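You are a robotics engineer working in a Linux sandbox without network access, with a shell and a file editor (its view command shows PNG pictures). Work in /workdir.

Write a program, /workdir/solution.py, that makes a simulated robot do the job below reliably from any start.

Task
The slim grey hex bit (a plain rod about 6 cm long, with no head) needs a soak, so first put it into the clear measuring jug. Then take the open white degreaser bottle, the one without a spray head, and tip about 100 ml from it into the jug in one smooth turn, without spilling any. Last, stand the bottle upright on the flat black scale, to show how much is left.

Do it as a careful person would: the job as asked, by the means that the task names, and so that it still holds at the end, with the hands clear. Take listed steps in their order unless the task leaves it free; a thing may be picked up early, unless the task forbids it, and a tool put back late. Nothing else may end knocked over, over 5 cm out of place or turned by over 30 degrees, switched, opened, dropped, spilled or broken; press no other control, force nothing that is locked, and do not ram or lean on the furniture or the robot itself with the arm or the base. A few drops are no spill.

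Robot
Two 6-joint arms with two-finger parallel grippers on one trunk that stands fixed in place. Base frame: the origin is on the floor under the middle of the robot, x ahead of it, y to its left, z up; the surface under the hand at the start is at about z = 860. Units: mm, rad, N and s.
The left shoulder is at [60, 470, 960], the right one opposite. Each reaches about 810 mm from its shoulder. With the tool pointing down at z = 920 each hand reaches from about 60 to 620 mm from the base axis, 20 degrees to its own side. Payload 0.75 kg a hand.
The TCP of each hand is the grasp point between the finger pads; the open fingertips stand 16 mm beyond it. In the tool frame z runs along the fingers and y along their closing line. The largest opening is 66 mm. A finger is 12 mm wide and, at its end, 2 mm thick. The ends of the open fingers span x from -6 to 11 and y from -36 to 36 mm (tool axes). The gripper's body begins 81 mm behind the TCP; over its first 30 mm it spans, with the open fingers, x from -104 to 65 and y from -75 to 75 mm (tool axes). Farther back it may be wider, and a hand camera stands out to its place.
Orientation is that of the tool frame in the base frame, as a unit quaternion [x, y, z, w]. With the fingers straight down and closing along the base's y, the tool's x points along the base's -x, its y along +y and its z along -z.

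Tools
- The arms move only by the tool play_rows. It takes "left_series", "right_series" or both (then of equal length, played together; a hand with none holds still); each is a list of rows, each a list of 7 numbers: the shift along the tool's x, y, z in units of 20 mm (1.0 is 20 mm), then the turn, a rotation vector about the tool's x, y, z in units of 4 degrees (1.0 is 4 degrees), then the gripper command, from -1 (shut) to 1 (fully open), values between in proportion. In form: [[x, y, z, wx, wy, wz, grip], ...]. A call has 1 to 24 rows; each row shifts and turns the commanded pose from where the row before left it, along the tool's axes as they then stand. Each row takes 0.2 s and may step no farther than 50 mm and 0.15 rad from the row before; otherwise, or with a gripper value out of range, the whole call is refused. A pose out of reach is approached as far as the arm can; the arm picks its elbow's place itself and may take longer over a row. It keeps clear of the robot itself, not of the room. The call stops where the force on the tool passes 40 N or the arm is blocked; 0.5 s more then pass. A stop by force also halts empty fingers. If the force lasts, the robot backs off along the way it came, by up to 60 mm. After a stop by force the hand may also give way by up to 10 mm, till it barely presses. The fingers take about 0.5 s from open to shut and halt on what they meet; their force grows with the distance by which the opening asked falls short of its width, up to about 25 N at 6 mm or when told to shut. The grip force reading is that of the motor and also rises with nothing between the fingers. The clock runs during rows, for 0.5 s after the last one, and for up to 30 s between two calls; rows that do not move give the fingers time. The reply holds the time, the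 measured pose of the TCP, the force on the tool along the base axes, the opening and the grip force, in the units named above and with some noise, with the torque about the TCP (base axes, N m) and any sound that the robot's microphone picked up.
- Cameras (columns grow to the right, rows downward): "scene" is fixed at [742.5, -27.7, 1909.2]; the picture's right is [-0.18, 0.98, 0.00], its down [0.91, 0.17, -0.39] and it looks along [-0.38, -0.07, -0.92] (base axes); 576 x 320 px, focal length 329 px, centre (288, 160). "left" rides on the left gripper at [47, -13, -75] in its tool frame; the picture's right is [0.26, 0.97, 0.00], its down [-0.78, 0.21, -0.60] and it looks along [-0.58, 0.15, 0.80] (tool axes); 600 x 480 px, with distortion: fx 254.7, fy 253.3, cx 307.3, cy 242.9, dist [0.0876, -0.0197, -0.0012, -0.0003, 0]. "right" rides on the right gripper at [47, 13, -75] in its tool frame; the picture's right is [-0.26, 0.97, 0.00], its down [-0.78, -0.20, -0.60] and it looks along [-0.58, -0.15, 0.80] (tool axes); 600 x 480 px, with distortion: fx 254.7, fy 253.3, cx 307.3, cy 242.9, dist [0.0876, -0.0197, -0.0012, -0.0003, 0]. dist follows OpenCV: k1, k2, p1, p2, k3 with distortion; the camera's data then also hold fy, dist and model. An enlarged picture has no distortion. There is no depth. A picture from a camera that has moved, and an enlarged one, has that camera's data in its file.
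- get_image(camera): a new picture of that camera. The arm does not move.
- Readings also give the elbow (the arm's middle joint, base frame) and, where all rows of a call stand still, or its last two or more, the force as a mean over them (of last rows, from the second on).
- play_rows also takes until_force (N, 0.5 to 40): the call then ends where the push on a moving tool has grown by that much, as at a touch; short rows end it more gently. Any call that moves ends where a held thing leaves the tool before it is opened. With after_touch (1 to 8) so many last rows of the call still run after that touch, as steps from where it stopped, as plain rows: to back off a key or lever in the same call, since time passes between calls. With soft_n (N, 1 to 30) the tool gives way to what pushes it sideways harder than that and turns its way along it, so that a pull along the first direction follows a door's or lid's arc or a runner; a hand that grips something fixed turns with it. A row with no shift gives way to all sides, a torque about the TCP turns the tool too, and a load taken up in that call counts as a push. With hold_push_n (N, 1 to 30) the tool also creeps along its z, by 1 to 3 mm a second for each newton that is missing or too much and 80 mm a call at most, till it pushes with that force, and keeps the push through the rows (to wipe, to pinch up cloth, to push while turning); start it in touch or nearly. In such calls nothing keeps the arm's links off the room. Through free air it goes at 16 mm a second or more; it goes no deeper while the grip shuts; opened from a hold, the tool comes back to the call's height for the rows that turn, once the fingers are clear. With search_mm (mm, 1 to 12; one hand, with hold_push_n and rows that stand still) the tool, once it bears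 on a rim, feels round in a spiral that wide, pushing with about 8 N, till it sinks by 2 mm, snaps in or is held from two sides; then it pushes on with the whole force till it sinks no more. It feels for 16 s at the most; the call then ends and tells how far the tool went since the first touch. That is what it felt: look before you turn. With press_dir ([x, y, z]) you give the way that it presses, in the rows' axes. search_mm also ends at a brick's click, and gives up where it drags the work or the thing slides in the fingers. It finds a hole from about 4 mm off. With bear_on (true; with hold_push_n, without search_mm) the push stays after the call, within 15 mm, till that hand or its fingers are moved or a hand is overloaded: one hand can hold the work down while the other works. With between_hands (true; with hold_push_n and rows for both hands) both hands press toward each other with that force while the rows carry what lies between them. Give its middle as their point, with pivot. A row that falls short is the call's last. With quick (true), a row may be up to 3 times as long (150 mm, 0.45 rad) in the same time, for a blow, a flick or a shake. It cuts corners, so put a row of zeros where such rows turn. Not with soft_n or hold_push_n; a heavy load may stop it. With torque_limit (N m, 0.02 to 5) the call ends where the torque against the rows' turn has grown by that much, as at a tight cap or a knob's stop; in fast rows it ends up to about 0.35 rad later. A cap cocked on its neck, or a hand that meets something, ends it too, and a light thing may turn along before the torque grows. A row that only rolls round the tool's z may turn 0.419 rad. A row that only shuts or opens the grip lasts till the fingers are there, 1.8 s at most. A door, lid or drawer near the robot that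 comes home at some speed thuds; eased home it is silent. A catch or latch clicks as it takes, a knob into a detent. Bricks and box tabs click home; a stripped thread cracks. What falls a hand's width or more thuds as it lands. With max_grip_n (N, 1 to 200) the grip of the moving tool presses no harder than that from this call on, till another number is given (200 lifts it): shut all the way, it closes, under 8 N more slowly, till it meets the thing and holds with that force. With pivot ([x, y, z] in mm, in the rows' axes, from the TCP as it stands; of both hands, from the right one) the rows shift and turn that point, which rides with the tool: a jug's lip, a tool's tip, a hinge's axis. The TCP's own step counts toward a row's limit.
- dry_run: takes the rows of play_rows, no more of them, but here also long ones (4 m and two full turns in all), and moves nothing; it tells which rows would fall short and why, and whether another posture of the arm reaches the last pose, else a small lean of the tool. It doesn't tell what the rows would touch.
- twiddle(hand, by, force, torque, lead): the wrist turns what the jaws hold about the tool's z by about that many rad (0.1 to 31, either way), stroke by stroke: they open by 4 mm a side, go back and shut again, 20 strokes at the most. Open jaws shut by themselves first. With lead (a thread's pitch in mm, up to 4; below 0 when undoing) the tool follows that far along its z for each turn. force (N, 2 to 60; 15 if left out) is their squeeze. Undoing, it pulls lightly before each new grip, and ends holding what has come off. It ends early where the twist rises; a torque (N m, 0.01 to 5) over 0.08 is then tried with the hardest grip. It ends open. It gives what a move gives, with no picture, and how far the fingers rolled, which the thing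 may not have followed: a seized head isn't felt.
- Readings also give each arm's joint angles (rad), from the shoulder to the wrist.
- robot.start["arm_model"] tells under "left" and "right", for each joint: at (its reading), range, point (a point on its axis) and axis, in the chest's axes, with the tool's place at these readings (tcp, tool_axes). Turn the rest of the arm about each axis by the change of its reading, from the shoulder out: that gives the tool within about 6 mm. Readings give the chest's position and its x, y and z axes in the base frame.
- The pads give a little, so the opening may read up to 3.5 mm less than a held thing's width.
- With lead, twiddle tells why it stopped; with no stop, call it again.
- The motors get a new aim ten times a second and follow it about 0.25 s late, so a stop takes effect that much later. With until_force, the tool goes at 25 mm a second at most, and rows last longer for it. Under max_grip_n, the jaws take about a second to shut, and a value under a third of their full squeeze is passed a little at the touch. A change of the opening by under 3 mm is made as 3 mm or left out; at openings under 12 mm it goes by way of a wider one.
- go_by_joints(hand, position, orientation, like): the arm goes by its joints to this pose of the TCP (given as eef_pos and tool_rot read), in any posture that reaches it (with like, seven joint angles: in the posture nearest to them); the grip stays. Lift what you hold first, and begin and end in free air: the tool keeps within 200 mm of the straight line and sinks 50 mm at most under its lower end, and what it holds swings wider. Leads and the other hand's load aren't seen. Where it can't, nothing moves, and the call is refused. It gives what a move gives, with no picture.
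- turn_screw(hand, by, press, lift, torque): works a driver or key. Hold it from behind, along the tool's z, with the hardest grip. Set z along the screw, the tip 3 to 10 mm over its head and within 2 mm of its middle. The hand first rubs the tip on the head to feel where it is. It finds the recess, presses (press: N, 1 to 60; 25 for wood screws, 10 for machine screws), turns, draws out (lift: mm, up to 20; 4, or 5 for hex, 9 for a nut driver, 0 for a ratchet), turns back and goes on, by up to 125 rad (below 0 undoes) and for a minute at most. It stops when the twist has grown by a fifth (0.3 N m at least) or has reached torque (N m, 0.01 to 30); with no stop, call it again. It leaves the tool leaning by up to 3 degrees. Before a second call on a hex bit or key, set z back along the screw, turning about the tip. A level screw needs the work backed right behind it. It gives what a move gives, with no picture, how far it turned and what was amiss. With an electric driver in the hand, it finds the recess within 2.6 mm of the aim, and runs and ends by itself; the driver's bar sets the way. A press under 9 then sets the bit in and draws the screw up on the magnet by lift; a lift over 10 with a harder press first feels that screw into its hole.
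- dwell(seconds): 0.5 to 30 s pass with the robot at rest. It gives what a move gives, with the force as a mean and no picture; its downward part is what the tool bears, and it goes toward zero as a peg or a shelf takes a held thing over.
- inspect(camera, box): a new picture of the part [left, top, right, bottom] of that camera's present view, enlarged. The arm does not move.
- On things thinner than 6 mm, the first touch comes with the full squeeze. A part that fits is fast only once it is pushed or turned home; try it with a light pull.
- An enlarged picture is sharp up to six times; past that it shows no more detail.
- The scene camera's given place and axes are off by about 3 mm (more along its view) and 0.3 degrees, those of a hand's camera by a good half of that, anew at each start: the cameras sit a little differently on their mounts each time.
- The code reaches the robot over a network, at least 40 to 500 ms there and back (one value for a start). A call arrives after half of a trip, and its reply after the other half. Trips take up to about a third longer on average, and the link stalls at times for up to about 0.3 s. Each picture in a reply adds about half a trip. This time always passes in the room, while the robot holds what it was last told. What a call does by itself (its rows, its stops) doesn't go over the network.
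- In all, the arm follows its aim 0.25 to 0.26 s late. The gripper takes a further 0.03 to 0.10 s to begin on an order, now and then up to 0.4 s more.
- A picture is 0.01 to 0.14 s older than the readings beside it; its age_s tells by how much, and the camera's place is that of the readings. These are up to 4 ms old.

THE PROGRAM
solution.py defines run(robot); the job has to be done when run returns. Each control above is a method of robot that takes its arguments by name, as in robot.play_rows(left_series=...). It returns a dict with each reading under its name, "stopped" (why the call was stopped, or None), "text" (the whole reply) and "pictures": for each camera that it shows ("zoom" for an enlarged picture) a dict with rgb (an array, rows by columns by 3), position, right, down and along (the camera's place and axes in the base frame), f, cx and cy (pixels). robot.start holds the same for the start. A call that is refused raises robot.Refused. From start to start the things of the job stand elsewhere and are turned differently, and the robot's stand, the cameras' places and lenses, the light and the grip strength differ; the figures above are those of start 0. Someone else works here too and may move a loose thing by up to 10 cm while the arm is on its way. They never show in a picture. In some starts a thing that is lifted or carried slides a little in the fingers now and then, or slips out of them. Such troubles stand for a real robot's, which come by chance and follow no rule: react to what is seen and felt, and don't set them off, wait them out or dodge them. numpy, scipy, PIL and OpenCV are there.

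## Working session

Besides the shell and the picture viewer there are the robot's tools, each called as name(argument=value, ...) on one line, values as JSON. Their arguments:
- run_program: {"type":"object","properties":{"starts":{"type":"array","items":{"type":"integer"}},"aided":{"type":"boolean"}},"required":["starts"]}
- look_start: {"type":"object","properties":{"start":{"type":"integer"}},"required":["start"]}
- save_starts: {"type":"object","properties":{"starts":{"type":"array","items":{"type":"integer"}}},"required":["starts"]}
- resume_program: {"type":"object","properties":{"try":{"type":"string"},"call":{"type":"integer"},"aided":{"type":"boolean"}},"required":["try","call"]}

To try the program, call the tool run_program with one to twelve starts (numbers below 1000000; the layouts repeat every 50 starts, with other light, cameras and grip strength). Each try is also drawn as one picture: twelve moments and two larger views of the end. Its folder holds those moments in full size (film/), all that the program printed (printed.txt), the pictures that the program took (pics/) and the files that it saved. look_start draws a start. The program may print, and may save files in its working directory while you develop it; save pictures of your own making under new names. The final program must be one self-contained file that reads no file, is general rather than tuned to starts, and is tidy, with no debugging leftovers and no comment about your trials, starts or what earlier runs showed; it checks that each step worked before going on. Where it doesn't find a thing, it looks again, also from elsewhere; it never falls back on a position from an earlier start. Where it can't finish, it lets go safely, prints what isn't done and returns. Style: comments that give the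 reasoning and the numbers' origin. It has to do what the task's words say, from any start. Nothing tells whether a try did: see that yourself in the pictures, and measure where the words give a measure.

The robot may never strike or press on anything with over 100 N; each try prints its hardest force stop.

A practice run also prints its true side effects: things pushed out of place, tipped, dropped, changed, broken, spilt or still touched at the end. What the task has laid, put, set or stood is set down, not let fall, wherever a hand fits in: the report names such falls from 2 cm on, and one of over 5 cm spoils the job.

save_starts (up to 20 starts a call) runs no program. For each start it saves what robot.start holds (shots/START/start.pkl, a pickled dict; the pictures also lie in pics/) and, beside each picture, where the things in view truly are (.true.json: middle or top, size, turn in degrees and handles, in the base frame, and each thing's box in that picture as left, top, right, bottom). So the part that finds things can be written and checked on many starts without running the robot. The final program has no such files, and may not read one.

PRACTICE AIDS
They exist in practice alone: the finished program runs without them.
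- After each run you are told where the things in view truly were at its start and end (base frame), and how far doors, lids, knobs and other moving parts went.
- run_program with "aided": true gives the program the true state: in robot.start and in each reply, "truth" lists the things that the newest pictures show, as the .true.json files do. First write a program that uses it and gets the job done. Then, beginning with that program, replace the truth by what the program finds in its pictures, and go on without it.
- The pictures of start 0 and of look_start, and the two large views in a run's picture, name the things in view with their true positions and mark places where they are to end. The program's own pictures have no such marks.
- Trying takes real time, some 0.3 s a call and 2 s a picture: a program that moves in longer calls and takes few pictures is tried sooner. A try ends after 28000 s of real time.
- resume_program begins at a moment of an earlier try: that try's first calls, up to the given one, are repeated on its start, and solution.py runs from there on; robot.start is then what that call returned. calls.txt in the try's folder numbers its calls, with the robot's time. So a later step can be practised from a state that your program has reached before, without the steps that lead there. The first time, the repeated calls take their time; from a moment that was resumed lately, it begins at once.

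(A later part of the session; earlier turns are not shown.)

run_program(starts=[20,21,22,23,24,25,26,27,28,29])

```text
start 20: the program ran to its end; ended at 279 s after 216 calls; force stops 0; side effects: none; picture: runs/031_start20/film.png
truly, at the start (base frame, mm): long hex bit middle [306.0, -50.0, 865.0], turned -90.0 degrees; jug top [306.0, 215.0, 864.0], turned 23.0 degrees; degreaser bottle middle [407.0, -149.0, 954.0], turned -29.0 degrees; measuring jug middle [319.0, 221.0, 932.0], turned 23.0 degrees; kitchen scale pan top [588.0, 50.0, 878.0], turned -90.0 degrees; stem bolt middle [549.0, 433.0, 905.0], turned to 0.0 degrees (shut -720.0, open 760.0); paint brush middle [505.0, -560.0, 868.0], turned -86.0 degrees; handlebar stem middle [536.0, 494.0, 880.0], turned -78.0 degrees; brake lever middle [488.0, 323.0, 868.0], turned -165.0 degrees; grease tin middle [535.0, -360.0, 871.0], turned -90.0 degrees; brake lever arm middle [474.0, 257.0, 867.0], turned to -0.0 degrees (shut 0.0, open 32.0); spare crank arm middle [621.0, 464.0, 870.0], turned -96.0 degrees; sponge middle [300.0, 800.0, 876.0]; crank bolt middle [629.0, 545.0, 880.0], turned to 0.0 degrees (shut -720.0, open 760.0); spare seat post middle [588.0, -654.0, 874.0], turned -90.0 degrees; sanding block middle [550.0, -240.0, 875.0], turned 0.0 degrees
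truly, at the end (base frame, mm): jug top [364.0, 258.0, 864.0], turned 24.0 degrees; degreaser bottle middle [590.0, 51.0, 972.0], turned -28.0 degrees; measuring jug middle [377.0, 264.0, 932.0], turned 24.0 degrees; paint brush middle [505.0, -560.0, 868.0], turned -86.0 degrees; handlebar stem middle [536.0, 494.0, 880.0], turned -78.0 degrees; brake lever middle [488.0, 323.0, 868.0], turned -165.0 degrees; grease tin middle [535.0, -360.0, 871.0], turned -90.0 degrees; brake lever arm middle [474.0, 257.0, 867.0], turned to -0.0 degrees (shut 0.0, open 32.0); spare crank arm middle [621.0, 464.0, 870.0], turned -96.0 degrees; sanding block middle [550.0, -240.0, 875.0], turned 0.0 degrees; spare seat post middle [588.0, -654.0, 874.0], turned -90.0 degrees; spares drawer middle [391.0, 570.0, 734.0], slid to 0.0 (shut 0.0, open 340.0); bike bottle cap middle [700.0, -650.0, 1065.0], turned -82.0 degrees
truly, parts that move: stem bolt turns from -720 (shut) to 760 (open) degrees: 0 at the start, 0 to 0 on the way, 0 at the end; brake lever arm turns from 0 (shut) to 32 (open) degrees: -0 at the start, -0 to -0 on the way, -0 at the end; crank bolt turns from -720 (shut) to 760 (open) degrees: 0 at the start, 0 to 0 on the way, 0 at the end; brake lever screw turns from -720 (shut) to 760 (open) degrees: 0 at the start, 0 to 0 on the way, 0 at the end; kitchen scale tare button slides from 0 (shut) to 2 (open) mm: -0 at the start, -0 to -0 on the way, -0 at the end; rack clamp bolt turns from -720 (shut) to 760 (open) degrees: 0 at the start, 0 to 0 on the way, 0 at the end; rear lamp button slides from 0 (shut) to 2 (open) mm: -0 at the start, -0 to -0 on the way, -0 at the end; front lamp button slides from 0 (shut) to 2 (open) mm: -0 at the start, -0 to -0 on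 the way, -0 at the end
Attempt 1: the jug is no longer where it was
Attempt 2: the left hand was stopped: stopped in row 1 (left hand): the held thing left the tool; the commanded pose is now the measured one
Done, with about 99 ml in the jug.

start 21: the program ran to its end; ended at 279 s after 220 calls; force stops 0; side effects: none; picture: runs/031_start21/film.png
truly, at the start (base frame, mm): long hex bit middle [306.0, -50.0, 865.0], turned -90.0 degrees; jug top [328.0, 215.0, 864.0], turned -131.0 degrees; degreaser bottle middle [287.0, -138.0, 954.0], turned -151.0 degrees; measuring jug middle [318.0, 204.0, 932.0], turned -131.0 degrees; kitchen scale pan top [588.0, 50.0, 878.0], turned -90.0 degrees; stem bolt middle [549.0, 433.0, 905.0], turned to 0.0 degrees (shut -720.0, open 760.0); handlebar stem middle [536.0, 494.0, 880.0], turned -78.0 degrees; paint brush middle [505.0, -560.0, 868.0], turned -86.0 degrees; brake lever middle [488.0, 323.0, 868.0], turned -165.0 degrees; grease tin middle [535.0, -360.0, 871.0], turned -90.0 degrees; brake lever arm middle [474.0, 257.0, 867.0], turned to -0.0 degrees (shut 0.0, open 32.0); sponge middle [300.0, 800.0, 876.0]; spare crank arm middle [621.0, 464.0, 870.0], turned -96.0 degrees; crank bolt middle [629.0, 545.0, 880.0], turned to 0.0 degrees (shut -720.0, open 760.0); spare seat post middle [588.0, -654.0, 874.0], turned -90.0 degrees; sanding block middle [550.0, -240.0, 875.0], turned 0.0 degrees
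truly, at the end (base frame, mm): jug top [328.0, 215.0, 864.0], turned -131.0 degrees; degreaser bottle middle [589.0, 49.0, 972.0], turned -103.0 degrees; measuring jug middle [318.0, 204.0, 932.0], turned -131.0 degrees; paint brush middle [505.0, -560.0, 868.0], turned -86.0 degrees; handlebar stem middle [536.0, 494.0, 880.0], turned -78.0 degrees; brake lever middle [488.0, 323.0, 868.0], turned -165.0 degrees; grease tin middle [535.0, -360.0, 871.0], turned -90.0 degrees; brake lever arm middle [474.0, 257.0, 867.0], turned to -0.0 degrees (shut 0.0, open 32.0); spare crank arm middle [621.0, 464.0, 870.0], turned -96.0 degrees; spare seat post middle [588.0, -654.0, 874.0], turned -90.0 degrees; sanding block middle [550.0, -240.0, 875.0], turned 0.0 degrees; bike bottle cap middle [700.0, -650.0, 1065.0], turned -82.0 degrees; spares drawer middle [391.0, 570.0, 734.0], slid to 0.0 (shut 0.0, open 340.0)
truly, parts that move: stem bolt turns from -720 (shut) to 760 (open) degrees: 0 at the start, 0 to 0 on the way, 0 at the end; brake lever arm turns from 0 (shut) to 32 (open) degrees: -0 at the start, -0 to -0 on the way, -0 at the end; crank bolt turns from -720 (shut) to 760 (open) degrees: 0 at the start, 0 to 0 on the way, 0 at the end; brake lever screw turns from -720 (shut) to 760 (open) degrees: 0 at the start, 0 to 0 on the way, 0 at the end; kitchen scale tare button slides from 0 (shut) to 2 (open) mm: -0 at the start, -0 to -0 on the way, -0 at the end; rack clamp bolt turns from -720 (shut) to 760 (open) degrees: 0 at the start, 0 to 0 on the way, 0 at the end; rear lamp button slides from 0 (shut) to 2 (open) mm: -0 at the start, -0 to -0 on the way, -0 at the end; front lamp button slides from 0 (shut) to 2 (open) mm: -0 at the start, -0 to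 -0 on the way, -0 at the end
Attempt 1: the left hand was stopped: stopped in row 9 (left hand): the held thing left the tool; the commanded pose is now the measured one
Attempt 2: the left hand was stopped: stopped in row 5 (left hand): the held thing left the tool; the commanded pose is now the measured one
Done, with about 97 ml in the jug.

start 22: the program ran to its end; ended at 272 s after 170 calls; force stops 0; side effects: none; picture: runs/031_start22/film.png
truly, at the start (base frame, mm): long hex bit middle [356.0, -50.0, 865.0], turned -90.0 degrees; jug top [350.0, 202.0, 864.0], turned 37.0 degrees; degreaser bottle middle [476.0, -158.0, 954.0], turned -102.0 degrees; measuring jug middle [362.0, 211.0, 932.0], turned 37.0 degrees; kitchen scale pan top [638.0, 50.0, 878.0], turned -90.0 degrees; stem bolt middle [599.0, 433.0, 905.0], turned to 0.0 degrees (shut -720.0, open 760.0); paint brush middle [555.0, -560.0, 868.0], turned -86.0 degrees; handlebar stem middle [586.0, 494.0, 880.0], turned -78.0 degrees; brake lever middle [538.0, 323.0, 868.0], turned -165.0 degrees; grease tin middle [585.0, -360.0, 871.0], turned -90.0 degrees; brake lever arm middle [524.0, 257.0, 867.0], turned to -0.0 degrees (shut 0.0, open 32.0); sponge middle [350.0, 800.0, 876.0]; rag drawer middle [441.0, -510.0, 734.0], slid to 0.0 (shut 0.0, open 340.0)
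truly, at the end (base frame, mm): long hex bit middle [350.0, 222.0, 869.0], turned -110.0 degrees; jug top [350.0, 202.0, 864.0], turned 37.0 degrees; degreaser bottle middle [626.0, 33.0, 972.0], turned -104.0 degrees; measuring jug middle [362.0, 211.0, 932.0], turned 37.0 degrees; brake lever screw middle [523.0, 319.0, 881.0], turned to 0.0 degrees (shut -720.0, open 760.0); paint brush middle [555.0, -560.0, 868.0], turned -86.0 degrees; brake lever middle [538.0, 323.0, 868.0], turned -165.0 degrees; handlebar stem middle [586.0, 494.0, 880.0], turned -78.0 degrees; grease tin middle [585.0, -360.0, 871.0], turned -90.0 degrees; brake lever arm middle [524.0, 257.0, 867.0], turned to -0.0 degrees (shut 0.0, open 32.0); sponge middle [350.0, 800.0, 876.0]
truly, parts that move: stem bolt turns from -720 (shut) to 760 (open) degrees: 0 at the start, 0 to 0 on the way, 0 at the end; brake lever arm turns from 0 (shut) to 32 (open) degrees: -0 at the start, -0 to -0 on the way, -0 at the end; rag drawer slides from 0 (shut) to 340 (open) mm: 0 at the start, 0 to 0 on the way, 0 at the end; brake lever screw turns from -720 (shut) to 760 (open) degrees: 0 at the start, 0 to 0 on the way, 0 at the end; kitchen scale tare button slides from 0 (shut) to 2 (open) mm: -0 at the start, -0 to -0 on the way, -0 at the end; rack clamp bolt turns from -720 (shut) to 760 (open) degrees: 0 at the start, 0 to 0 on the way, 0 at the end; rear lamp button slides from 0 (shut) to 2 (open) mm: -0 at the start, -0 to -0 on the way, -0 at the end; front lamp button slides from 0 (shut) to 2 (open) mm: -0 at the start, -0 to -0 on the way, -0 at the end
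Done, with about 104 ml in the jug.

start 23: the program ran to its end; ended at 254 s after 182 calls; force stops 0; side effects: none; picture: runs/031_start23/film.png
truly, at the start (base frame, mm): long hex bit middle [306.0, -150.0, 865.0], turned -90.0 degrees; jug top [350.0, 116.0, 864.0], turned -100.0 degrees; degreaser bottle middle [328.0, -307.0, 954.0], turned 163.0 degrees; measuring jug middle [347.0, 102.0, 932.0], turned -100.0 degrees; kitchen scale pan top [588.0, -50.0, 878.0], turned -90.0 degrees; sponge middle [300.0, 700.0, 876.0]; handlebar stem middle [536.0, 394.0, 880.0], turned -78.0 degrees; kitchen scale tare button middle [484.0, -105.0, 879.0], slid to -0.0 (shut 0.0, open 2.0); greasy sprocket middle [540.0, 600.0, 863.0], turned -90.0 degrees; brake lever screw middle [473.0, 219.0, 881.0], turned to 0.0 degrees (shut -720.0, open 760.0); cleaning brush middle [545.0, -240.0, 877.0], turned -5.0 degrees; brake lever middle [488.0, 223.0, 868.0], turned -165.0 degrees; crank bolt middle [629.0, 444.0, 880.0], turned to 0.0 degrees (shut -720.0, open 760.0); spare crank arm middle [621.0, 363.0, 870.0], turned -96.0 degrees; sanding block middle [550.0, -340.0, 875.0], turned 0.0 degrees
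truly, at the end (base frame, mm): long hex bit middle [343.0, 122.0, 869.0], turned 38.0 degrees; jug top [350.0, 116.0, 864.0], turned -100.0 degrees; degreaser bottle middle [586.0, -53.0, 972.0], turned 177.0 degrees; measuring jug middle [347.0, 102.0, 932.0], turned -100.0 degrees; kitchen scale pan top [588.0, -50.0, 878.0], turned -90.0 degrees; sponge middle [300.0, 700.0, 876.0]; handlebar stem middle [536.0, 394.0, 880.0], turned -78.0 degrees; grease tin middle [535.0, -460.0, 871.0], turned -90.0 degrees; stem bolt middle [549.0, 333.0, 905.0], turned to 0.0 degrees (shut -720.0, open 760.0); paint brush middle [505.0, -660.0, 868.0], turned -86.0 degrees; greasy sprocket middle [540.0, 600.0, 863.0], turned -90.0 degrees; sanding block middle [550.0, -340.0, 875.0], turned 0.0 degrees; brake lever screw middle [473.0, 219.0, 881.0], turned to 0.0 degrees (shut -720.0, open 760.0); brake lever middle [488.0, 223.0, 868.0], turned -165.0 degrees; spare crank arm middle [621.0, 363.0, 870.0], turned -96.0 degrees; cleaning brush middle [545.0, -240.0, 877.0], turned -5.0 degrees
truly, parts that move: kitchen scale tare button slides from 0 (shut) to 2 (open) mm: -0 at the start, -0 to -0 on the way, -0 at the end; brake lever screw turns from -720 (shut) to 760 (open) degrees: 0 at the start, 0 to 0 on the way, 0 at the end; crank bolt turns from -720 (shut) to 760 (open) degrees: 0 at the start, 0 to 0 on the way, 0 at the end; stem bolt turns from -720 (shut) to 760 (open) degrees: 0 at the start, 0 to 0 on the way, 0 at the end; brake lever arm turns from 0 (shut) to 32 (open) degrees: -0 at the start, -0 to -0 on the way, -0 at the end; rack clamp bolt turns from -720 (shut) to 760 (open) degrees: 0 at the start, 0 to 0 on the way, 0 at the end; front lamp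 button slides from 0 (shut) to 2 (open) mm: -0 at the start, -0 to -0 on the way, -0 at the end; rear lamp button slides from 0 (shut) to 2 (open) mm: -0 at the start, -0 to -0 on the way, -0 at the end
Attempt 1: the bottle has slid in the fingers
Done, with about 111 ml in the jug.

start 24: the program ran to its end; ended at 411 s after 327 calls; force stops 0; side effects: none; picture: runs/031_start24/film.png
truly, at the start (base frame, mm): long hex bit middle [306.0, -50.0, 865.0], turned -90.0 degrees; jug top [337.0, 210.0, 864.0], turned -62.0 degrees; degreaser bottle middle [368.0, -143.0, 954.0], turned 3.0 degrees; measuring jug middle [344.0, 197.0, 932.0], turned -62.0 degrees; kitchen scale pan top [588.0, 50.0, 878.0], turned -90.0 degrees; paint brush middle [505.0, -560.0, 868.0], turned -86.0 degrees; grease tin middle [535.0, -360.0, 871.0], turned -90.0 degrees; brake lever arm middle [474.0, 257.0, 867.0], turned to -0.0 degrees (shut 0.0, open 32.0); brake lever screw middle [473.0, 319.0, 881.0], turned to 0.0 degrees (shut -720.0, open 760.0); brake lever middle [488.0, 323.0, 868.0], turned -165.0 degrees; spare seat post middle [588.0, -654.0, 874.0], turned -90.0 degrees; sanding block middle [550.0, -240.0, 875.0], turned 0.0 degrees; bike bottle cap middle [700.0, -650.0, 1065.0], turned -82.0 degrees
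truly, at the end (base frame, mm): jug top [337.0, 210.0, 864.0], turned -62.0 degrees; degreaser bottle middle [588.0, 51.0, 972.0], turned 41.0 degrees; measuring jug middle [344.0, 197.0, 932.0], turned -62.0 degrees; handlebar stem middle [536.0, 494.0, 880.0], turned -78.0 degrees; paint brush middle [505.0, -560.0, 868.0], turned -86.0 degrees; brake lever middle [488.0, 323.0, 868.0], turned -165.0 degrees; grease tin middle [535.0, -360.0, 871.0], turned -90.0 degrees; brake lever arm middle [474.0, 257.0, 867.0], turned to -0.0 degrees (shut 0.0, open 32.0); sponge middle [300.0, 800.0, 876.0]; spare crank arm middle [621.0, 464.0, 870.0], turned -96.0 degrees; greasy sprocket middle [540.0, 700.0, 863.0], turned -90.0 degrees; sanding block middle [550.0, -240.0, 875.0], turned 0.0 degrees; spare seat post middle [588.0, -654.0, 874.0], turned -90.0 degrees
truly, parts that move: brake lever arm turns from 0 (shut) to 32 (open) degrees: -0 at the start, -0 to -0 on the way, -0 at the end; brake lever screw turns from -720 (shut) to 760 (open) degrees: 0 at the start, 0 to 0 on the way, 0 at the end; stem bolt turns from -720 (shut) to 760 (open) degrees: 0 at the start, 0 to 0 on the way, 0 at the end; rack clamp bolt turns from -720 (shut) to 760 (open) degrees: 0 at the start, 0 to 0 on the way, 0 at the end; kitchen scale tare button slides from 0 (shut) to 2 (open) mm: -0 at the start, -0 to -0 on the way, -0 at the end; rear lamp button slides from 0 (shut) to 2 (open) mm: -0 at the start, -0 to -0 on the way, -0 at the end; front lamp button slides from 0 (shut) to 2 (open) mm: -0 at the start, -0 to -0 on the way, -0 at the end; cleaner lid turns from 0 (shut) to 105 (open) degrees: -0 at the start, -0 to -0 on the way, -0 at the end
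Attempt 1: the left hand was stopped: stopped in row 3 (left hand): the held thing left the tool; the commanded pose is now the measured one
Attempt 2: the bottle has slid in the fingers
Attempt 3: the bottle has slid in the fingers
Done, with about 108 ml in the jug.

start 25: the program ran to its end; ended at 312 s after 221 calls; force stops 0; side effects: none; picture: runs/031_start25/film.png
truly, at the start (base frame, mm): long hex bit middle [406.0, 50.0, 865.0], turned -90.0 degrees; jug top [392.0, 215.0, 864.0], turned 107.0 degrees; degreaser bottle middle [414.0, -29.0, 954.0], turned 170.0 degrees; measuring jug middle [388.0, 229.0, 932.0], turned 107.0 degrees; kitchen scale pan top [688.0, 150.0, 878.0], turned -90.0 degrees; paint brush middle [605.0, -460.0, 868.0], turned -86.0 degrees
truly, at the end (base frame, mm): jug top [392.0, 215.0, 864.0], turned 107.0 degrees; degreaser bottle middle [673.0, 157.0, 972.0], turned -177.0 degrees; measuring jug middle [388.0, 229.0, 932.0], turned 107.0 degrees; brake lever screw middle [573.0, 419.0, 881.0], turned to 0.0 degrees (shut -720.0, open 760.0); brake lever middle [588.0, 423.0, 868.0], turned -165.0 degrees; brake lever arm middle [574.0, 357.0, 867.0], turned to -0.0 degrees (shut 0.0, open 32.0); paint brush middle [605.0, -460.0, 868.0], turned -86.0 degrees
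truly, parts that move: brake lever screw turns from -720 (shut) to 760 (open) degrees: 0 at the start, 0 to 0 on the way, 0 at the end; brake lever arm turns from 0 (shut) to 32 (open) degrees: -0 at the start, -0 to -0 on the way, -0 at the end; stem bolt turns from -720 (shut) to 760 (open) degrees: 0 at the start, 0 to 0 on the way, 0 at the end; kitchen scale tare button slides from 0 (shut) to 2 (open) mm: -0 at the start, -0 to -0 on the way, -0 at the end; rack clamp bolt turns from -720 (shut) to 760 (open) degrees: 0 at the start, 0 to 0 on the way, 0 at the end; front lamp button slides from 0 (shut) to 2 (open) mm: -0 at the start, -0 to -0 on the way, -0 at the end; rear lamp button slides from 0 (shut) to 2 (open) mm: -0 at the start, -0 to -0 on the way, -0 at the end; crank bolt turns from -720 (shut) to 760 (open) degrees: 0 at the start, 0 to 0 on the way, 0 at the end
Attempt 1: the bottle has slid in the fingers
Done, with about 93 ml in the jug.

start 26: the program ran to its end; ended at 389 s after 253 calls; force stops 0; side effects: none; picture: runs/031_start26/film.png
truly, at the start (base frame, mm): long hex bit middle [306.0, -50.0, 865.0], turned -90.0 degrees; jug top [300.0, 199.0, 864.0], turned 35.0 degrees; degreaser bottle middle [337.0, -123.0, 954.0], turned -103.0 degrees; measuring jug middle [312.0, 207.0, 932.0], turned 35.0 degrees; kitchen scale pan top [588.0, 50.0, 878.0], turned -90.0 degrees; paint brush middle [505.0, -560.0, 868.0], turned -86.0 degrees; grease tin middle [535.0, -360.0, 871.0], turned -90.0 degrees; brake lever screw middle [473.0, 319.0, 881.0], turned to 0.0 degrees (shut -720.0, open 760.0); brake lever arm middle [474.0, 257.0, 867.0], turned to -0.0 degrees (shut 0.0, open 32.0); brake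 lever middle [488.0, 323.0, 868.0], turned -165.0 degrees; spare seat post middle [588.0, -654.0, 874.0], turned -90.0 degrees; sanding block middle [550.0, -240.0, 875.0], turned 0.0 degrees; bike bottle cap middle [700.0, -650.0, 1065.0], turned -82.0 degrees
truly, at the end (base frame, mm): jug top [300.0, 199.0, 864.0], turned 35.0 degrees; degreaser bottle middle [592.0, 48.0, 972.0], turned -48.0 degrees; measuring jug middle [312.0, 207.0, 932.0], turned 35.0 degrees; brake lever screw middle [473.0, 319.0, 881.0], turned to 0.0 degrees (shut -720.0, open 760.0); paint brush middle [505.0, -560.0, 868.0], turned -86.0 degrees; handlebar stem middle [536.0, 494.0, 880.0], turned -78.0 degrees; brake lever middle [488.0, 323.0, 868.0], turned -165.0 degrees; grease tin middle [535.0, -360.0, 871.0], turned -90.0 degrees; brake lever arm middle [474.0, 257.0, 867.0], turned to -0.0 degrees (shut 0.0, open 32.0); spare crank arm middle [621.0, 464.0, 870.0], turned -96.0 degrees; sponge middle [300.0, 800.0, 876.0]; spare seat post middle [588.0, -654.0, 874.0], turned -90.0 degrees; sanding block middle [550.0, -240.0, 875.0], turned 0.0 degrees; greasy sprocket middle [540.0, 700.0, 863.0], turned -90.0 degrees; bike bottle cap middle [700.0, -650.0, 1065.0], turned -82.0 degrees
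truly, parts that move: brake lever screw turns from -720 (shut) to 760 (open) degrees: 0 at the start, 0 to 0 on the way, 0 at the end; brake lever arm turns from 0 (shut) to 32 (open) degrees: -0 at the start, -0 to -0 on the way, -0 at the end; stem bolt turns from -720 (shut) to 760 (open) degrees: 0 at the start, 0 to 0 on the way, 0 at the end; rack clamp bolt turns from -720 (shut) to 760 (open) degrees: 0 at the start, 0 to 0 on the way, 0 at the end; kitchen scale tare button slides from 0 (shut) to 2 (open) mm: -0 at the start, -0 to -0 on the way, -0 at the end; rear lamp button slides from 0 (shut) to 2 (open) mm: -0 at the start, -0 to -0 on the way, -0 at the end; front lamp button slides from 0 (shut) to 2 (open) mm: -0 at the start, -0 to -0 on the way, -0 at the end; crank bolt turns from -720 (shut) to 760 (open) degrees: 0 at the start, 0 to 0 on the way, 0 at the end
Attempt 1: the bit is not to be seen in the jug
Attempt 2: the bottle has slid in the fingers
Done, with about 103 ml in the jug.

start 27: the program ran to its end; ended at 233 s after 143 calls; force stops 0; side effects: none; picture: runs/031_start27/film.png
truly, at the start (base frame, mm): long hex bit middle [356.0, 0.0, 865.0], turned -90.0 degrees; jug top [336.0, 191.0, 864.0], turned 31.0 degrees; degreaser bottle middle [462.0, -125.0, 954.0], turned -134.0 degrees; measuring jug middle [348.0, 199.0, 932.0], turned 31.0 degrees; kitchen scale pan top [638.0, 100.0, 878.0], turned -90.0 degrees; paint brush middle [555.0, -510.0, 868.0], turned -86.0 degrees; brake lever arm middle [524.0, 307.0, 867.0], turned to -0.0 degrees (shut 0.0, open 32.0); brake lever screw middle [523.0, 369.0, 881.0], turned to 0.0 degrees (shut -720.0, open 760.0); grease tin middle [585.0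, -310.0, 871.0], turned -90.0 degrees; rag drawer middle [441.0, -460.0, 734.0], slid to 0.0 (shut 0.0, open 340.0)
truly, at the end (base frame, mm): jug top [336.0, 191.0, 864.0], turned 31.0 degrees; degreaser bottle middle [641.0, 102.0, 972.0], turned -102.0 degrees; measuring jug middle [349.0, 199.0, 932.0], turned 31.0 degrees; brake lever middle [538.0, 373.0, 868.0], turned -165.0 degrees; paint brush middle [555.0, -510.0, 868.0], turned -86.0 degrees; brake lever arm middle [524.0, 307.0, 867.0], turned to -0.0 degrees (shut 0.0, open 32.0); handlebar stem middle [586.0, 544.0, 880.0], turned -78.0 degrees; grease tin middle [585.0, -310.0, 871.0], turned -90.0 degrees
truly, parts that move: brake lever arm turns from 0 (shut) to 32 (open) degrees: -0 at the start, -0 to -0 on the way, -0 at the end; brake lever screw turns from -720 (shut) to 760 (open) degrees: 0 at the start, 0 to 0 on the way, 0 at the end; rag drawer slides from 0 (shut) to 340 (open) mm: 0 at the start, 0 to 0 on the way, 0 at the end; stem bolt turns from -720 (shut) to 760 (open) degrees: 0 at the start, 0 to 0 on the way, 0 at the end; kitchen scale tare button slides from 0 (shut) to 2 (open) mm: -0 at the start, -0 to -0 on the way, -0 at the end; rack clamp bolt turns from -720 (shut) to 760 (open) degrees: 0 at the start, 0 to 0 on the way, 0 at the end; rear lamp button slides from 0 (shut) to 2 (open) mm: -0 at the start, -0 to -0 on the way, -0 at the end; front lamp button slides from 0 (shut) to 2 (open) mm: -0 at the start, -0 to -0 on the way, -0 at the end
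Done, with about 93 ml in the jug.

start 28: the program ran to its end; ended at 841 s after 506 calls; force stops 8, the hardest at 45 N; side effects: none; picture: runs/031_start28/film.png
truly, at the start (base frame, mm): long hex bit middle [356.0, -50.0, 865.0], turned -90.0 degrees; jug top [356.0, 55.0, 864.0], turned 16.0 degrees; degreaser bottle middle [382.0, -212.0, 954.0], turned -147.0 degrees; measuring jug middle [370.0, 59.0, 932.0], turned 16.0 degrees; kitchen scale pan top [638.0, 50.0, 878.0], turned -90.0 degrees; stem bolt middle [599.0, 433.0, 905.0], turned to 0.0 degrees (shut -720.0, open 760.0); paint brush middle [555.0, -560.0, 868.0], turned -86.0 degrees; handlebar stem middle [586.0, 494.0, 880.0], turned -78.0 degrees; brake lever middle [538.0, 323.0, 868.0], turned -165.0 degrees; grease tin middle [585.0, -360.0, 871.0], turned -90.0 degrees; brake lever arm middle [524.0, 257.0, 867.0], turned to -0.0 degrees (shut 0.0, open 32.0); sponge middle [350.0, 800.0, 876.0]; rag drawer middle [441.0, -510.0, 734.0], slid to 0.0 (shut 0.0, open 340.0)
truly, at the end (base frame, mm): long hex bit middle [348.0, 42.0, 869.0], turned -29.0 degrees; jug top [356.0, 55.0, 864.0], turned 16.0 degrees; degreaser bottle middle [382.0, -212.0, 954.0], turned -147.0 degrees; measuring jug middle [370.0, 59.0, 932.0], turned 16.0 degrees; kitchen scale pan top [638.0, 50.0, 878.0], turned -90.0 degrees; brake lever screw middle [523.0, 319.0, 881.0], turned to 0.0 degrees (shut -720.0, open 760.0); paint brush middle [555.0, -560.0, 868.0], turned -86.0 degrees; stem bolt middle [599.0, 433.0, 905.0], turned to 0.0 degrees (shut -720.0, open 760.0); handlebar stem middle [586.0, 494.0, 880.0], turned -78.0 degrees; brake lever middle [538.0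, 323.0, 868.0], turned -165.0 degrees; brake lever arm middle [524.0, 257.0, 867.0], turned to -0.0 degrees (shut 0.0, open 32.0); grease tin middle [607.0, -370.0, 871.0], turned -90.0 degrees
truly, parts that move: stem bolt turns from -720 (shut) to 760 (open) degrees: 0 at the start, 0 to 0 on the way, 0 at the end; brake lever arm turns from 0 (shut) to 32 (open) degrees: -0 at the start, -0 to -0 on the way, -0 at the end; rag drawer slides from 0 (shut) to 340 (open) mm: 0 at the start, 0 to 0 on the way, 0 at the end; brake lever screw turns from -720 (shut) to 760 (open) degrees: 0 at the start, 0 to 0 on the way, 0 at the end; kitchen scale tare button slides from 0 (shut) to 2 (open) mm: -0 at the start, -0 to -0 on the way, -0 at the end; rack clamp bolt turns from -720 (shut) to 760 (open) degrees: 0 at the start, 0 to 0 on the way, 0 at the end; front lamp button slides from 0 (shut) to 2 (open) mm: -0 at the start, -0 to -0 on the way, -0 at the end; rear lamp button slides from 0 (shut) to 2 (open) mm: -0 at the start, -0 to -0 on the way, -0 at the end
Attempt 1: the bit is not to be seen in the jug
Attempt 2: the bit is not to be seen
Attempt 3: the right hand was stopped: stopped in row 7 (right hand): the force on the tool passed its limit at 43 N (the readings are from after the stop); the commanded pose is now the measured one
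Attempt 4: the right hand was stopped: stopped in row 4 (right hand): the force on the tool passed its limit at 40 N (the readings are from after the stop); the commanded pose is now the measured one
Attempt 5: the right hand was stopped: stopped in row 6 (right hand): the force on the tool passed its limit at 43 N (the readings are from after the stop); the commanded pose is now the measured one
Attempt 6: the right hand was stopped: stopped in row 5 (right hand): the force on the tool passed its limit at 40 N (the readings are from after the stop); the commanded pose is now the measured one
Attempt 7: the right hand was stopped: stopped in row 8 (right hand): the force on the tool passed its limit at 45 N (the readings are from after the stop); the commanded pose is now the measured one
Attempt 8: the right hand was stopped: stopped in row 3 (right hand): the force on the tool passed its limit at 40 N (the readings are from after the stop); the commanded pose is now the measured one
Attempt 9: the bit is not to be seen
Attempt 10: the right hand was stopped: stopped in row 5 (right hand): the force on the tool passed its limit at 45 N (the readings are from after the stop); the commanded pose is now the measured one
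Attempt 11: the right hand was stopped: stopped in row 3 (right hand): the force on the tool passed its limit at 40 N (the readings are from after the stop); the commanded pose is now the measured one
Attempt 12: the bit is no longer where it was
Attempt 13: the bit is no longer where it was
Attempt 14: the bit is no longer where it was
Attempt 15: the bit is not to be seen
Not done: the bit is not in the jug; the jug holds about 0 ml; the bottle is not on the scale

start 29: the program ran to its end; ended at 288 s after 228 calls; force stops 0; side effects: none; picture: runs/031_start29/film.png
truly, at the start (base frame, mm): long hex bit middle [356.0, -50.0, 865.0], turned -90.0 degrees; jug top [374.0, 139.0, 864.0], turned 167.0 degrees; degreaser bottle middle [373.0, -173.0, 954.0], turned 30.0 degrees; measuring jug middle [360.0, 142.0, 932.0], turned 167.0 degrees; kitchen scale pan top [638.0, 50.0, 878.0], turned -90.0 degrees; stem bolt middle [599.0, 433.0, 905.0], turned to 0.0 degrees (shut -720.0, open 760.0); paint brush middle [555.0, -560.0, 868.0], turned -86.0 degrees; handlebar stem middle [586.0, 494.0, 880.0], turned -78.0 degrees; brake lever middle [538.0, 323.0, 868.0], turned -165.0 degrees; grease tin middle [585.0, -360.0, 871.0], turned -90.0 degrees; brake lever arm middle [524.0, 257.0, 867.0], turned to -0.0 degrees (shut 0.0, open 32.0); sponge middle [350.0, 800.0, 876.0]; rag drawer middle [441.0, -510.0, 734.0], slid to 0.0 (shut 0.0, open 340.0)
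truly, at the end (base frame, mm): long hex bit middle [363.0, 139.0, 869.0], turned 32.0 degrees; jug top [374.0, 139.0, 864.0], turned 167.0 degrees; degreaser bottle middle [621.0, 31.0, 972.0], turned 39.0 degrees; measuring jug middle [360.0, 142.0, 932.0], turned 167.0 degrees; brake lever screw middle [523.0, 319.0, 881.0], turned to 0.0 degrees (shut -720.0, open 760.0); handlebar stem middle [586.0, 494.0, 880.0], turned -78.0 degrees; brake lever middle [538.0, 323.0, 868.0], turned -165.0 degrees; paint brush middle [555.0, -560.0, 868.0], turned -86.0 degrees; brake lever arm middle [524.0, 257.0, 867.0], turned to -0.0 degrees (shut 0.0, open 32.0); grease tin middle [585.0, -360.0, 871.0], turned -90.0 degrees
truly, parts that move: stem bolt turns from -720 (shut) to 760 (open) degrees: 0 at the start, 0 to 0 on the way, 0 at the end; brake lever arm turns from 0 (shut) to 32 (open) degrees: -0 at the start, -0 to -0 on the way, -0 at the end; rag drawer slides from 0 (shut) to 340 (open) mm: 0 at the start, 0 to 0 on the way, 0 at the end; brake lever screw turns from -720 (shut) to 760 (open) degrees: 0 at the start, 0 to 0 on the way, 0 at the end; kitchen scale tare button slides from 0 (shut) to 2 (open) mm: -0 at the start, -0 to -0 on the way, -0 at the end; rack clamp bolt turns from -720 (shut) to 760 (open) degrees: 0 at the start, 0 to 0 on the way, 0 at the end; rear lamp button slides from 0 (shut) to 2 (open) mm: -0 at the start, -0 to -0 on the way, -0 at the end; front lamp button slides from 0 (shut) to 2 (open) mm: -0 at the start, -0 to -0 on the way, -0 at the end
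Attempt 1: the bottle has slid in the fingers
Done, with about 109 ml in the jug.
```

```bash
cd /workdir && ls runs | tail -30 && cat runs/031_start28/printed.txt && cat runs/031_start28/calls.txt | head -120 && ls runs/031_start28/pics
```

```text
022_start555505
022_start70002
022_start811
022_start9008
022_start999913
023_start4
028_start103
028_start150
028_start160
028_start164
028_start2
028_start218
028_start252
028_start267
029_start1014
029_start1066
029_start305
029_start412
030_start1117
030_start2015
031_start20
031_start21
031_start22
031_start23
031_start24
031_start25
031_start26
031_start27
031_start28
031_start29
Attempt 1: the bit is not to be seen in the jug
Attempt 2: the bit is not to be seen
Attempt 3: the right hand was stopped: stopped in row 7 (right hand): the force on the tool passed its limit at 43 N (the readings are from after the stop); the commanded pose is now the measured one
Attempt 4: the right hand was stopped: stopped in row 4 (right hand): the force on the tool passed its limit at 40 N (the readings are from after the stop); the commanded pose is now the measured one
Attempt 5: the right hand was stopped: stopped in row 6 (right hand): the force on the tool passed its limit at 43 N (the readings are from after the stop); the commanded pose is now the measured one
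Attempt 6: the right hand was stopped: stopped in row 5 (right hand): the force on the tool passed its limit at 40 N (the readings are from after the stop); the commanded pose is now the measured one
Attempt 7: the right hand was stopped: stopped in row 8 (right hand): the force on the tool passed its limit at 45 N (the readings are from after the stop); the commanded pose is now the measured one
Attempt 8: the right hand was stopped: stopped in row 3 (right hand): the force on the tool passed its limit at 40 N (the readings are from after the stop); the commanded pose is now the measured one
Attempt 9: the bit is not to be seen
Attempt 10: the right hand was stopped: stopped in row 5 (right hand): the force on the tool passed its limit at 45 N (the readings are from after the stop); the commanded pose is now the measured one
Attempt 11: the right hand was stopped: stopped in row 3 (right hand): the force on the tool passed its limit at 40 N (the readings are from after the stop); the commanded pose is now the measured one
Attempt 12: the bit is no longer where it was
Attempt 13: the bit is no longer where it was
Attempt 14: the bit is no longer where it was
Attempt 15: the bit is not to be seen
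Not done: the bit is not in the jug; the jug holds about 0 ml; the bottle is not on the scale
1 0.1 s get_image
2 0.2 s inspect
3 0.3 s inspect
4 0.4 s inspect
5 0.6 s inspect
6 0.7 s inspect
7 0.8 s inspect
8 0.9 s inspect
9 10.2 s play_rows
10 10.4 s get_image
11 17.1 s play_rows
12 18.1 s play_rows
13 18.2 s get_image
14 24.4 s play_rows
15 26.1 s play_rows
16 29.4 s play_rows
17 29.4 s get_image
18 36.2 s play_rows
19 37.2 s play_rows
20 37.3 s get_image
21 43.5 s play_rows
22 45.3 s play_rows
23 51.9 s play_rows
24 54.4 s play_rows
25 54.5 s inspect
26 54.7 s inspect
27 56.9 s play_rows
28 57.0 s get_image
29 57.4 s inspect
30 57.5 s inspect
31 59.4 s play_rows
32 60.2 s play_rows
33 61.0 s play_rows
34 63.4 s play_rows
35 64.2 s play_rows
36 65.0 s play_rows
37 66.6 s play_rows
38 68.2 s play_rows
39 69.4 s play_rows
40 71.5 s play_rows
41 73.4 s play_rows
42 73.5 s inspect
43 73.6 s inspect
44 78.5 s play_rows
45 78.6 s get_image
46 79.3 s inspect
47 80.4 s play_rows
48 81.3 s play_rows
49 83.7 s play_rows
50 85.3 s play_rows
51 87.3 s play_rows
52 88.9 s play_rows
53 89.0 s get_image
54 89.8 s inspect
55 95.0 s play_rows
56 96.7 s play_rows
57 98.0 s play_rows
58 99.4 s play_rows
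59 100.8 s play_rows
60 100.9 s get_image
61 101.0 s inspect
62 101.1 s inspect
63 101.3 s inspect
64 101.4 s inspect
65 101.5 s inspect
66 101.6 s inspect
67 101.7 s inspect
68 110.5 s play_rows
69 110.6 s get_image
70 117.4 s play_rows
71 120.6 s play_rows
72 120.7 s get_image
73 127.4 s play_rows
74 131.7 s play_rows
75 131.8 s inspect
76 131.9 s inspect
77 134.2 s play_rows
78 134.2 s get_image
79 134.5 s inspect
80 134.6 s inspect
81 135.5 s inspect
82 137.6 s play_rows
83 139.0 s play_rows
84 140.4 s play_rows
85 141.8 s play_rows
86 145.6 s play_rows
87 145.7 s get_image
88 145.8 s inspect
89 145.9 s inspect
90 146.0 s inspect
91 146.1 s inspect
92 146.2 s inspect
93 146.4 s inspect
94 146.5 s inspect
95 154.9 s play_rows
96 155.0 s get_image
97 162.1 s play_rows
98 165.3 s play_rows
99 165.4 s get_image
100 172.2 s play_rows
101 176.7 s play_rows
102 176.8 s inspect
103 176.9 s inspect
104 179.2 s play_rows
105 179.2 s get_image
106 179.5 s inspect
107 179.7 s inspect
108 180.6 s inspect
109 182.9 s play_rows
110 183.7 s play_rows
111 184.7 s play_rows
112 185.7 s play_rows
113 188.1 s play_rows
114 189.1 s play_rows
115 190.1 s play_rows
116 191.1 s play_rows
117 193.0 s play_rows
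118 194.4 s play_rows
119 195.8 s play_rows
120 197.4 s play_rows
000_left.json
000_left.png
000_right.json
000_right.png
000_scene.json
000_scene.png
001_scene.json
001_scene.png
002_zoom.json
002_zoom.png
003_zoom.json
003_zoom.png
004_zoom.json
004_zoom.png
005_zoom.json
005_zoom.png
006_zoom.json
006_zoom.png
007_zoom.json
007_zoom.png
008_zoom.json
008_zoom.png
011_left.json
011_left.png
015_left.json
015_left.png
020_right.json
020_right.png
025_right.json
025_right.png
032_zoom.json
032_zoom.png
033_zoom.json
033_zoom.png
036_right.json
036_right.png
037_zoom.json
037_zoom.png
038_zoom.json
038_zoom.png
052_zoom.json
052_zoom.png
053_zoom.json
053_zoom.png
056_right.json
056_right.png
057_zoom.json
057_zoom.png
066_right.json
066_right.png
067_zoom.json
067_zoom.png
075_scene.json
075_scene.png
076_zoom.json
076_zoom.png
077_zoom.json
077_zoom.png
078_zoom.json
078_zoom.png
079_zoom.json
079_zoom.png
080_zoom.json
080_zoom.png
081_zoom.json
081_zoom.png
082_zoom.json
082_zoom.png
085_left.json
085_left.png
089_right.json
089_right.png
093_zoom.json
093_zoom.png
094_zoom.json
094_zoom.png
097_right.json
097_right.png
098_zoom.json
098_zoom.png
099_zoom.json
099_zoom.png
100_zoom.json
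100_zoom.png
107_scene.json
107_scene.png
108_zoom.json
108_zoom.png
109_zoom.json
109_zoom.png
110_zoom.json
110_zoom.png
111_zoom.json
111_zoom.png
112_zoom.json
112_zoom.png
113_zoom.json
113_zoom.png
114_zoom.json
114_zoom.png
117_left.json
117_left.png
121_right.json
121_right.png
125_zoom.json
125_zoom.png
126_zoom.json
126_zoom.png
128_right.json
128_right.png
129_zoom.json
129_zoom.png
130_zoom.json
130_zoom.png
131_zoom.json
131_zoom.png
149_scene.json
149_scene.png
150_zoom.json
150_zoom.png
151_zoom.json
151_zoom.png
152_zoom.json
152_zoom.png
153_zoom.json
153_zoom.png
154_zoom.json
154_zoom.png
155_zoom.json
155_zoom.png
156_zoom.json
156_zoom.png
158_left.json
158_left.png
162_right.json
162_right.png
166_zoom.json
166_zoom.png
167_zoom.json
167_zoom.png
169_right.json
169_right.png
170_zoom.json
170_zoom.png
171_zoom.json
171_zoom.png
172_zoom.json
172_zoom.png
187_scene.json
187_scene.png
188_zoom.json
188_zoom.png
189_zoom.json
189_zoom.png
190_zoom.json
190_zoom.png
191_zoom.json
191_zoom.png
192_zoom.json
192_zoom.png
193_zoom.json
193_zoom.png
194_zoom.json
194_zoom.png
196_left.json
196_left.png
200_right.json
200_right.png
204_zoom.json
204_zoom.png
205_zoom.json
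205_zoom.png
207_right.json
207_right.png
208_zoom.json
208_zoom.png
209_zoom.json
209_zoom.png
210_zoom.json
210_zoom.png
226_scene.json
226_scene.png
227_zoom.json
227_zoom.png
228_zoom.json
228_zoom.png
229_zoom.json
229_zoom.png
230_zoom.json
230_zoom.png
231_zoom.json
231_zoom.png
232_zoom.json
232_zoom.png
233_zoom.json
233_zoom.png
235_left.json
235_left.png
239_right.json
239_right.png
242_zoom.json
242_zoom.png
243_zoom.json
243_zoom.png
245_right.json
245_right.png
246_zoom.json
246_zoom.png
247_zoom.json
247_zoom.png
248_zoom.json
248_zoom.png
264_scene.json
264_scene.png
265_zoom.json
265_zoom.png
266_zoom.json
266_zoom.png
267_zoom.json
267_zoom.png
268_zoom.json
268_zoom.png
269_zoom.json
269_zoom.png
270_zoom.json
270_zoom.png
271_zoom.json
271_zoom.png
273_left.json
273_left.png
276_right.json
276_right.png
280_zoom.json
280_zoom.png
281_zoom.json
281_zoom.png
283_right.json
283_right.png
284_zoom.json
284_zoom.png
285_zoom.json
285_zoom.png
286_zoom.json
286_zoom.png
302_scene.json
302_scene.png
303_zoom.json
303_zoom.png
304_zoom.json
304_zoom.png
305_zoom.json
305_zoom.png
306_zoom.json
306_zoom.png
307_zoom.json
307_zoom.png
308_zoom.json
308_zoom.png
309_zoom.json
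309_zoom.png
311_left.json
311_left.png
314_right.json
314_right.png
318_zoom.json
318_zoom.png
319_zoom.json
319_zoom.png
321_right.json
321_right.png
322_zoom.json
322_zoom.png
323_zoom.json
323_zoom.png
324_zoom.json
324_zoom.png
338_scene.json
338_scene.png
339_zoom.json
339_zoom.png
340_zoom.json
340_zoom.png
341_zoom.json
341_zoom.png
342_zoom.json
342_zoom.png
343_zoom.json
343_zoom.png
344_zoom.json
344_zoom.png
345_zoom.json
345_zoom.png
347_left.json
347_left.png
350_right.json
350_right.png
354_zoom.json
354_zoom.png
355_zoom.json
355_zoom.png
357_right.json
357_right.png
358_zoom.json
358_zoom.png
359_zoom.json
359_zoom.png
360_zoom.json
360_zoom.png
366_scene.json
366_scene.png
367_zoom.json
367_zoom.png
368_zoom.json
368_zoom.png
369_zoom.json
369_zoom.png
370_zoom.json
370_zoom.png
371_zoom.json
371_zoom.png
372_zoom.json
372_zoom.png
373_zoom.json
373_zoom.png
375_left.json
375_left.png
378_right.json
378_right.png
382_zoom.json
382_zoom.png
383_zoom.json
383_zoom.png
385_right.json
385_right.png
386_zoom.json
386_zoom.png
387_zoom.json
387_zoom.png
388_zoom.json
388_zoom.png
404_scene.json
404_scene.png
405_zoom.json
405_zoom.png
406_zoom.json
406_zoom.png
407_zoom.json
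407_zoom.png
408_zoom.json
408_zoom.png
409_zoom.json
409_zoom.png
410_zoom.json
410_zoom.png
411_zoom.json
411_zoom.png
413_left.json
413_left.png
416_right.json
416_right.png
420_zoom.json
420_zoom.png
421_zoom.json
421_zoom.png
423_right.json
423_right.png
424_zoom.json
424_zoom.png
425_zoom.json
425_zoom.png
426_zoom.json
426_zoom.png
440_scene.json
440_scene.png
441_zoom.json
441_zoom.png
442_zoom.json
442_zoom.png
443_zoom.json
443_zoom.png
444_zoom.json
444_zoom.png
445_zoom.json
445_zoom.png
446_zoom.json
446_zoom.png
447_zoom.json
447_zoom.png
449_left.json
449_left.png
452_right.json
452_right.png
455_zoom.json
455_zoom.png
456_zoom.json
456_zoom.png
459_right.json
459_right.png
460_zoom.json
460_zoom.png
461_zoom.json
461_zoom.png
462_zoom.json
462_zoom.png
468_scene.json
468_scene.png
469_zoom.json
469_zoom.png
470_zoom.json
470_zoom.png
471_zoom.json
471_zoom.png
472_zoom.json
472_zoom.png
473_zoom.json
473_zoom.png
474_zoom.json
474_zoom.png
475_zoom.json
475_zoom.png
477_left.json
477_left.png
480_right.json
480_right.png
483_zoom.json
483_zoom.png
484_zoom.json
484_zoom.png
486_right.json
486_right.png
487_zoom.json
487_zoom.png
488_zoom.json
488_zoom.png
489_zoom.json
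489_zoom.png
496_scene.json
496_scene.png
497_zoom.json
497_zoom.png
498_zoom.json
498_zoom.png
499_zoom.json
499_zoom.png
500_zoom.json
500_zoom.png
501_zoom.json
501_zoom.png
502_zoom.json
502_zoom.png
503_zoom.json
503_zoom.png
505_left.json
505_left.png
508_right.json
508_right.png
511_zoom.json
511_zoom.png
512_zoom.json
512_zoom.png
514_right.json
514_right.png
515_zoom.json
515_zoom.png
516_zoom.json
516_zoom.png
517_zoom.json
517_zoom.png
524_scene.json
524_scene.png
525_zoom.json
525_zoom.png
526_zoom.json
526_zoom.png
527_zoom.json
527_zoom.png
528_zoom.json
528_zoom.png
529_zoom.json
529_zoom.png
530_zoom.json
530_zoom.png
531_zoom.json
531_zoom.png
533_left.json
533_left.png
536_right.json
536_right.png
539_zoom.json
539_zoom.png
540_zoom.json
540_zoom.png
542_right.json
542_right.png
543_zoom.json
543_zoom.png
544_zoom.json
544_zoom.png
545_zoom.json
545_zoom.png
```

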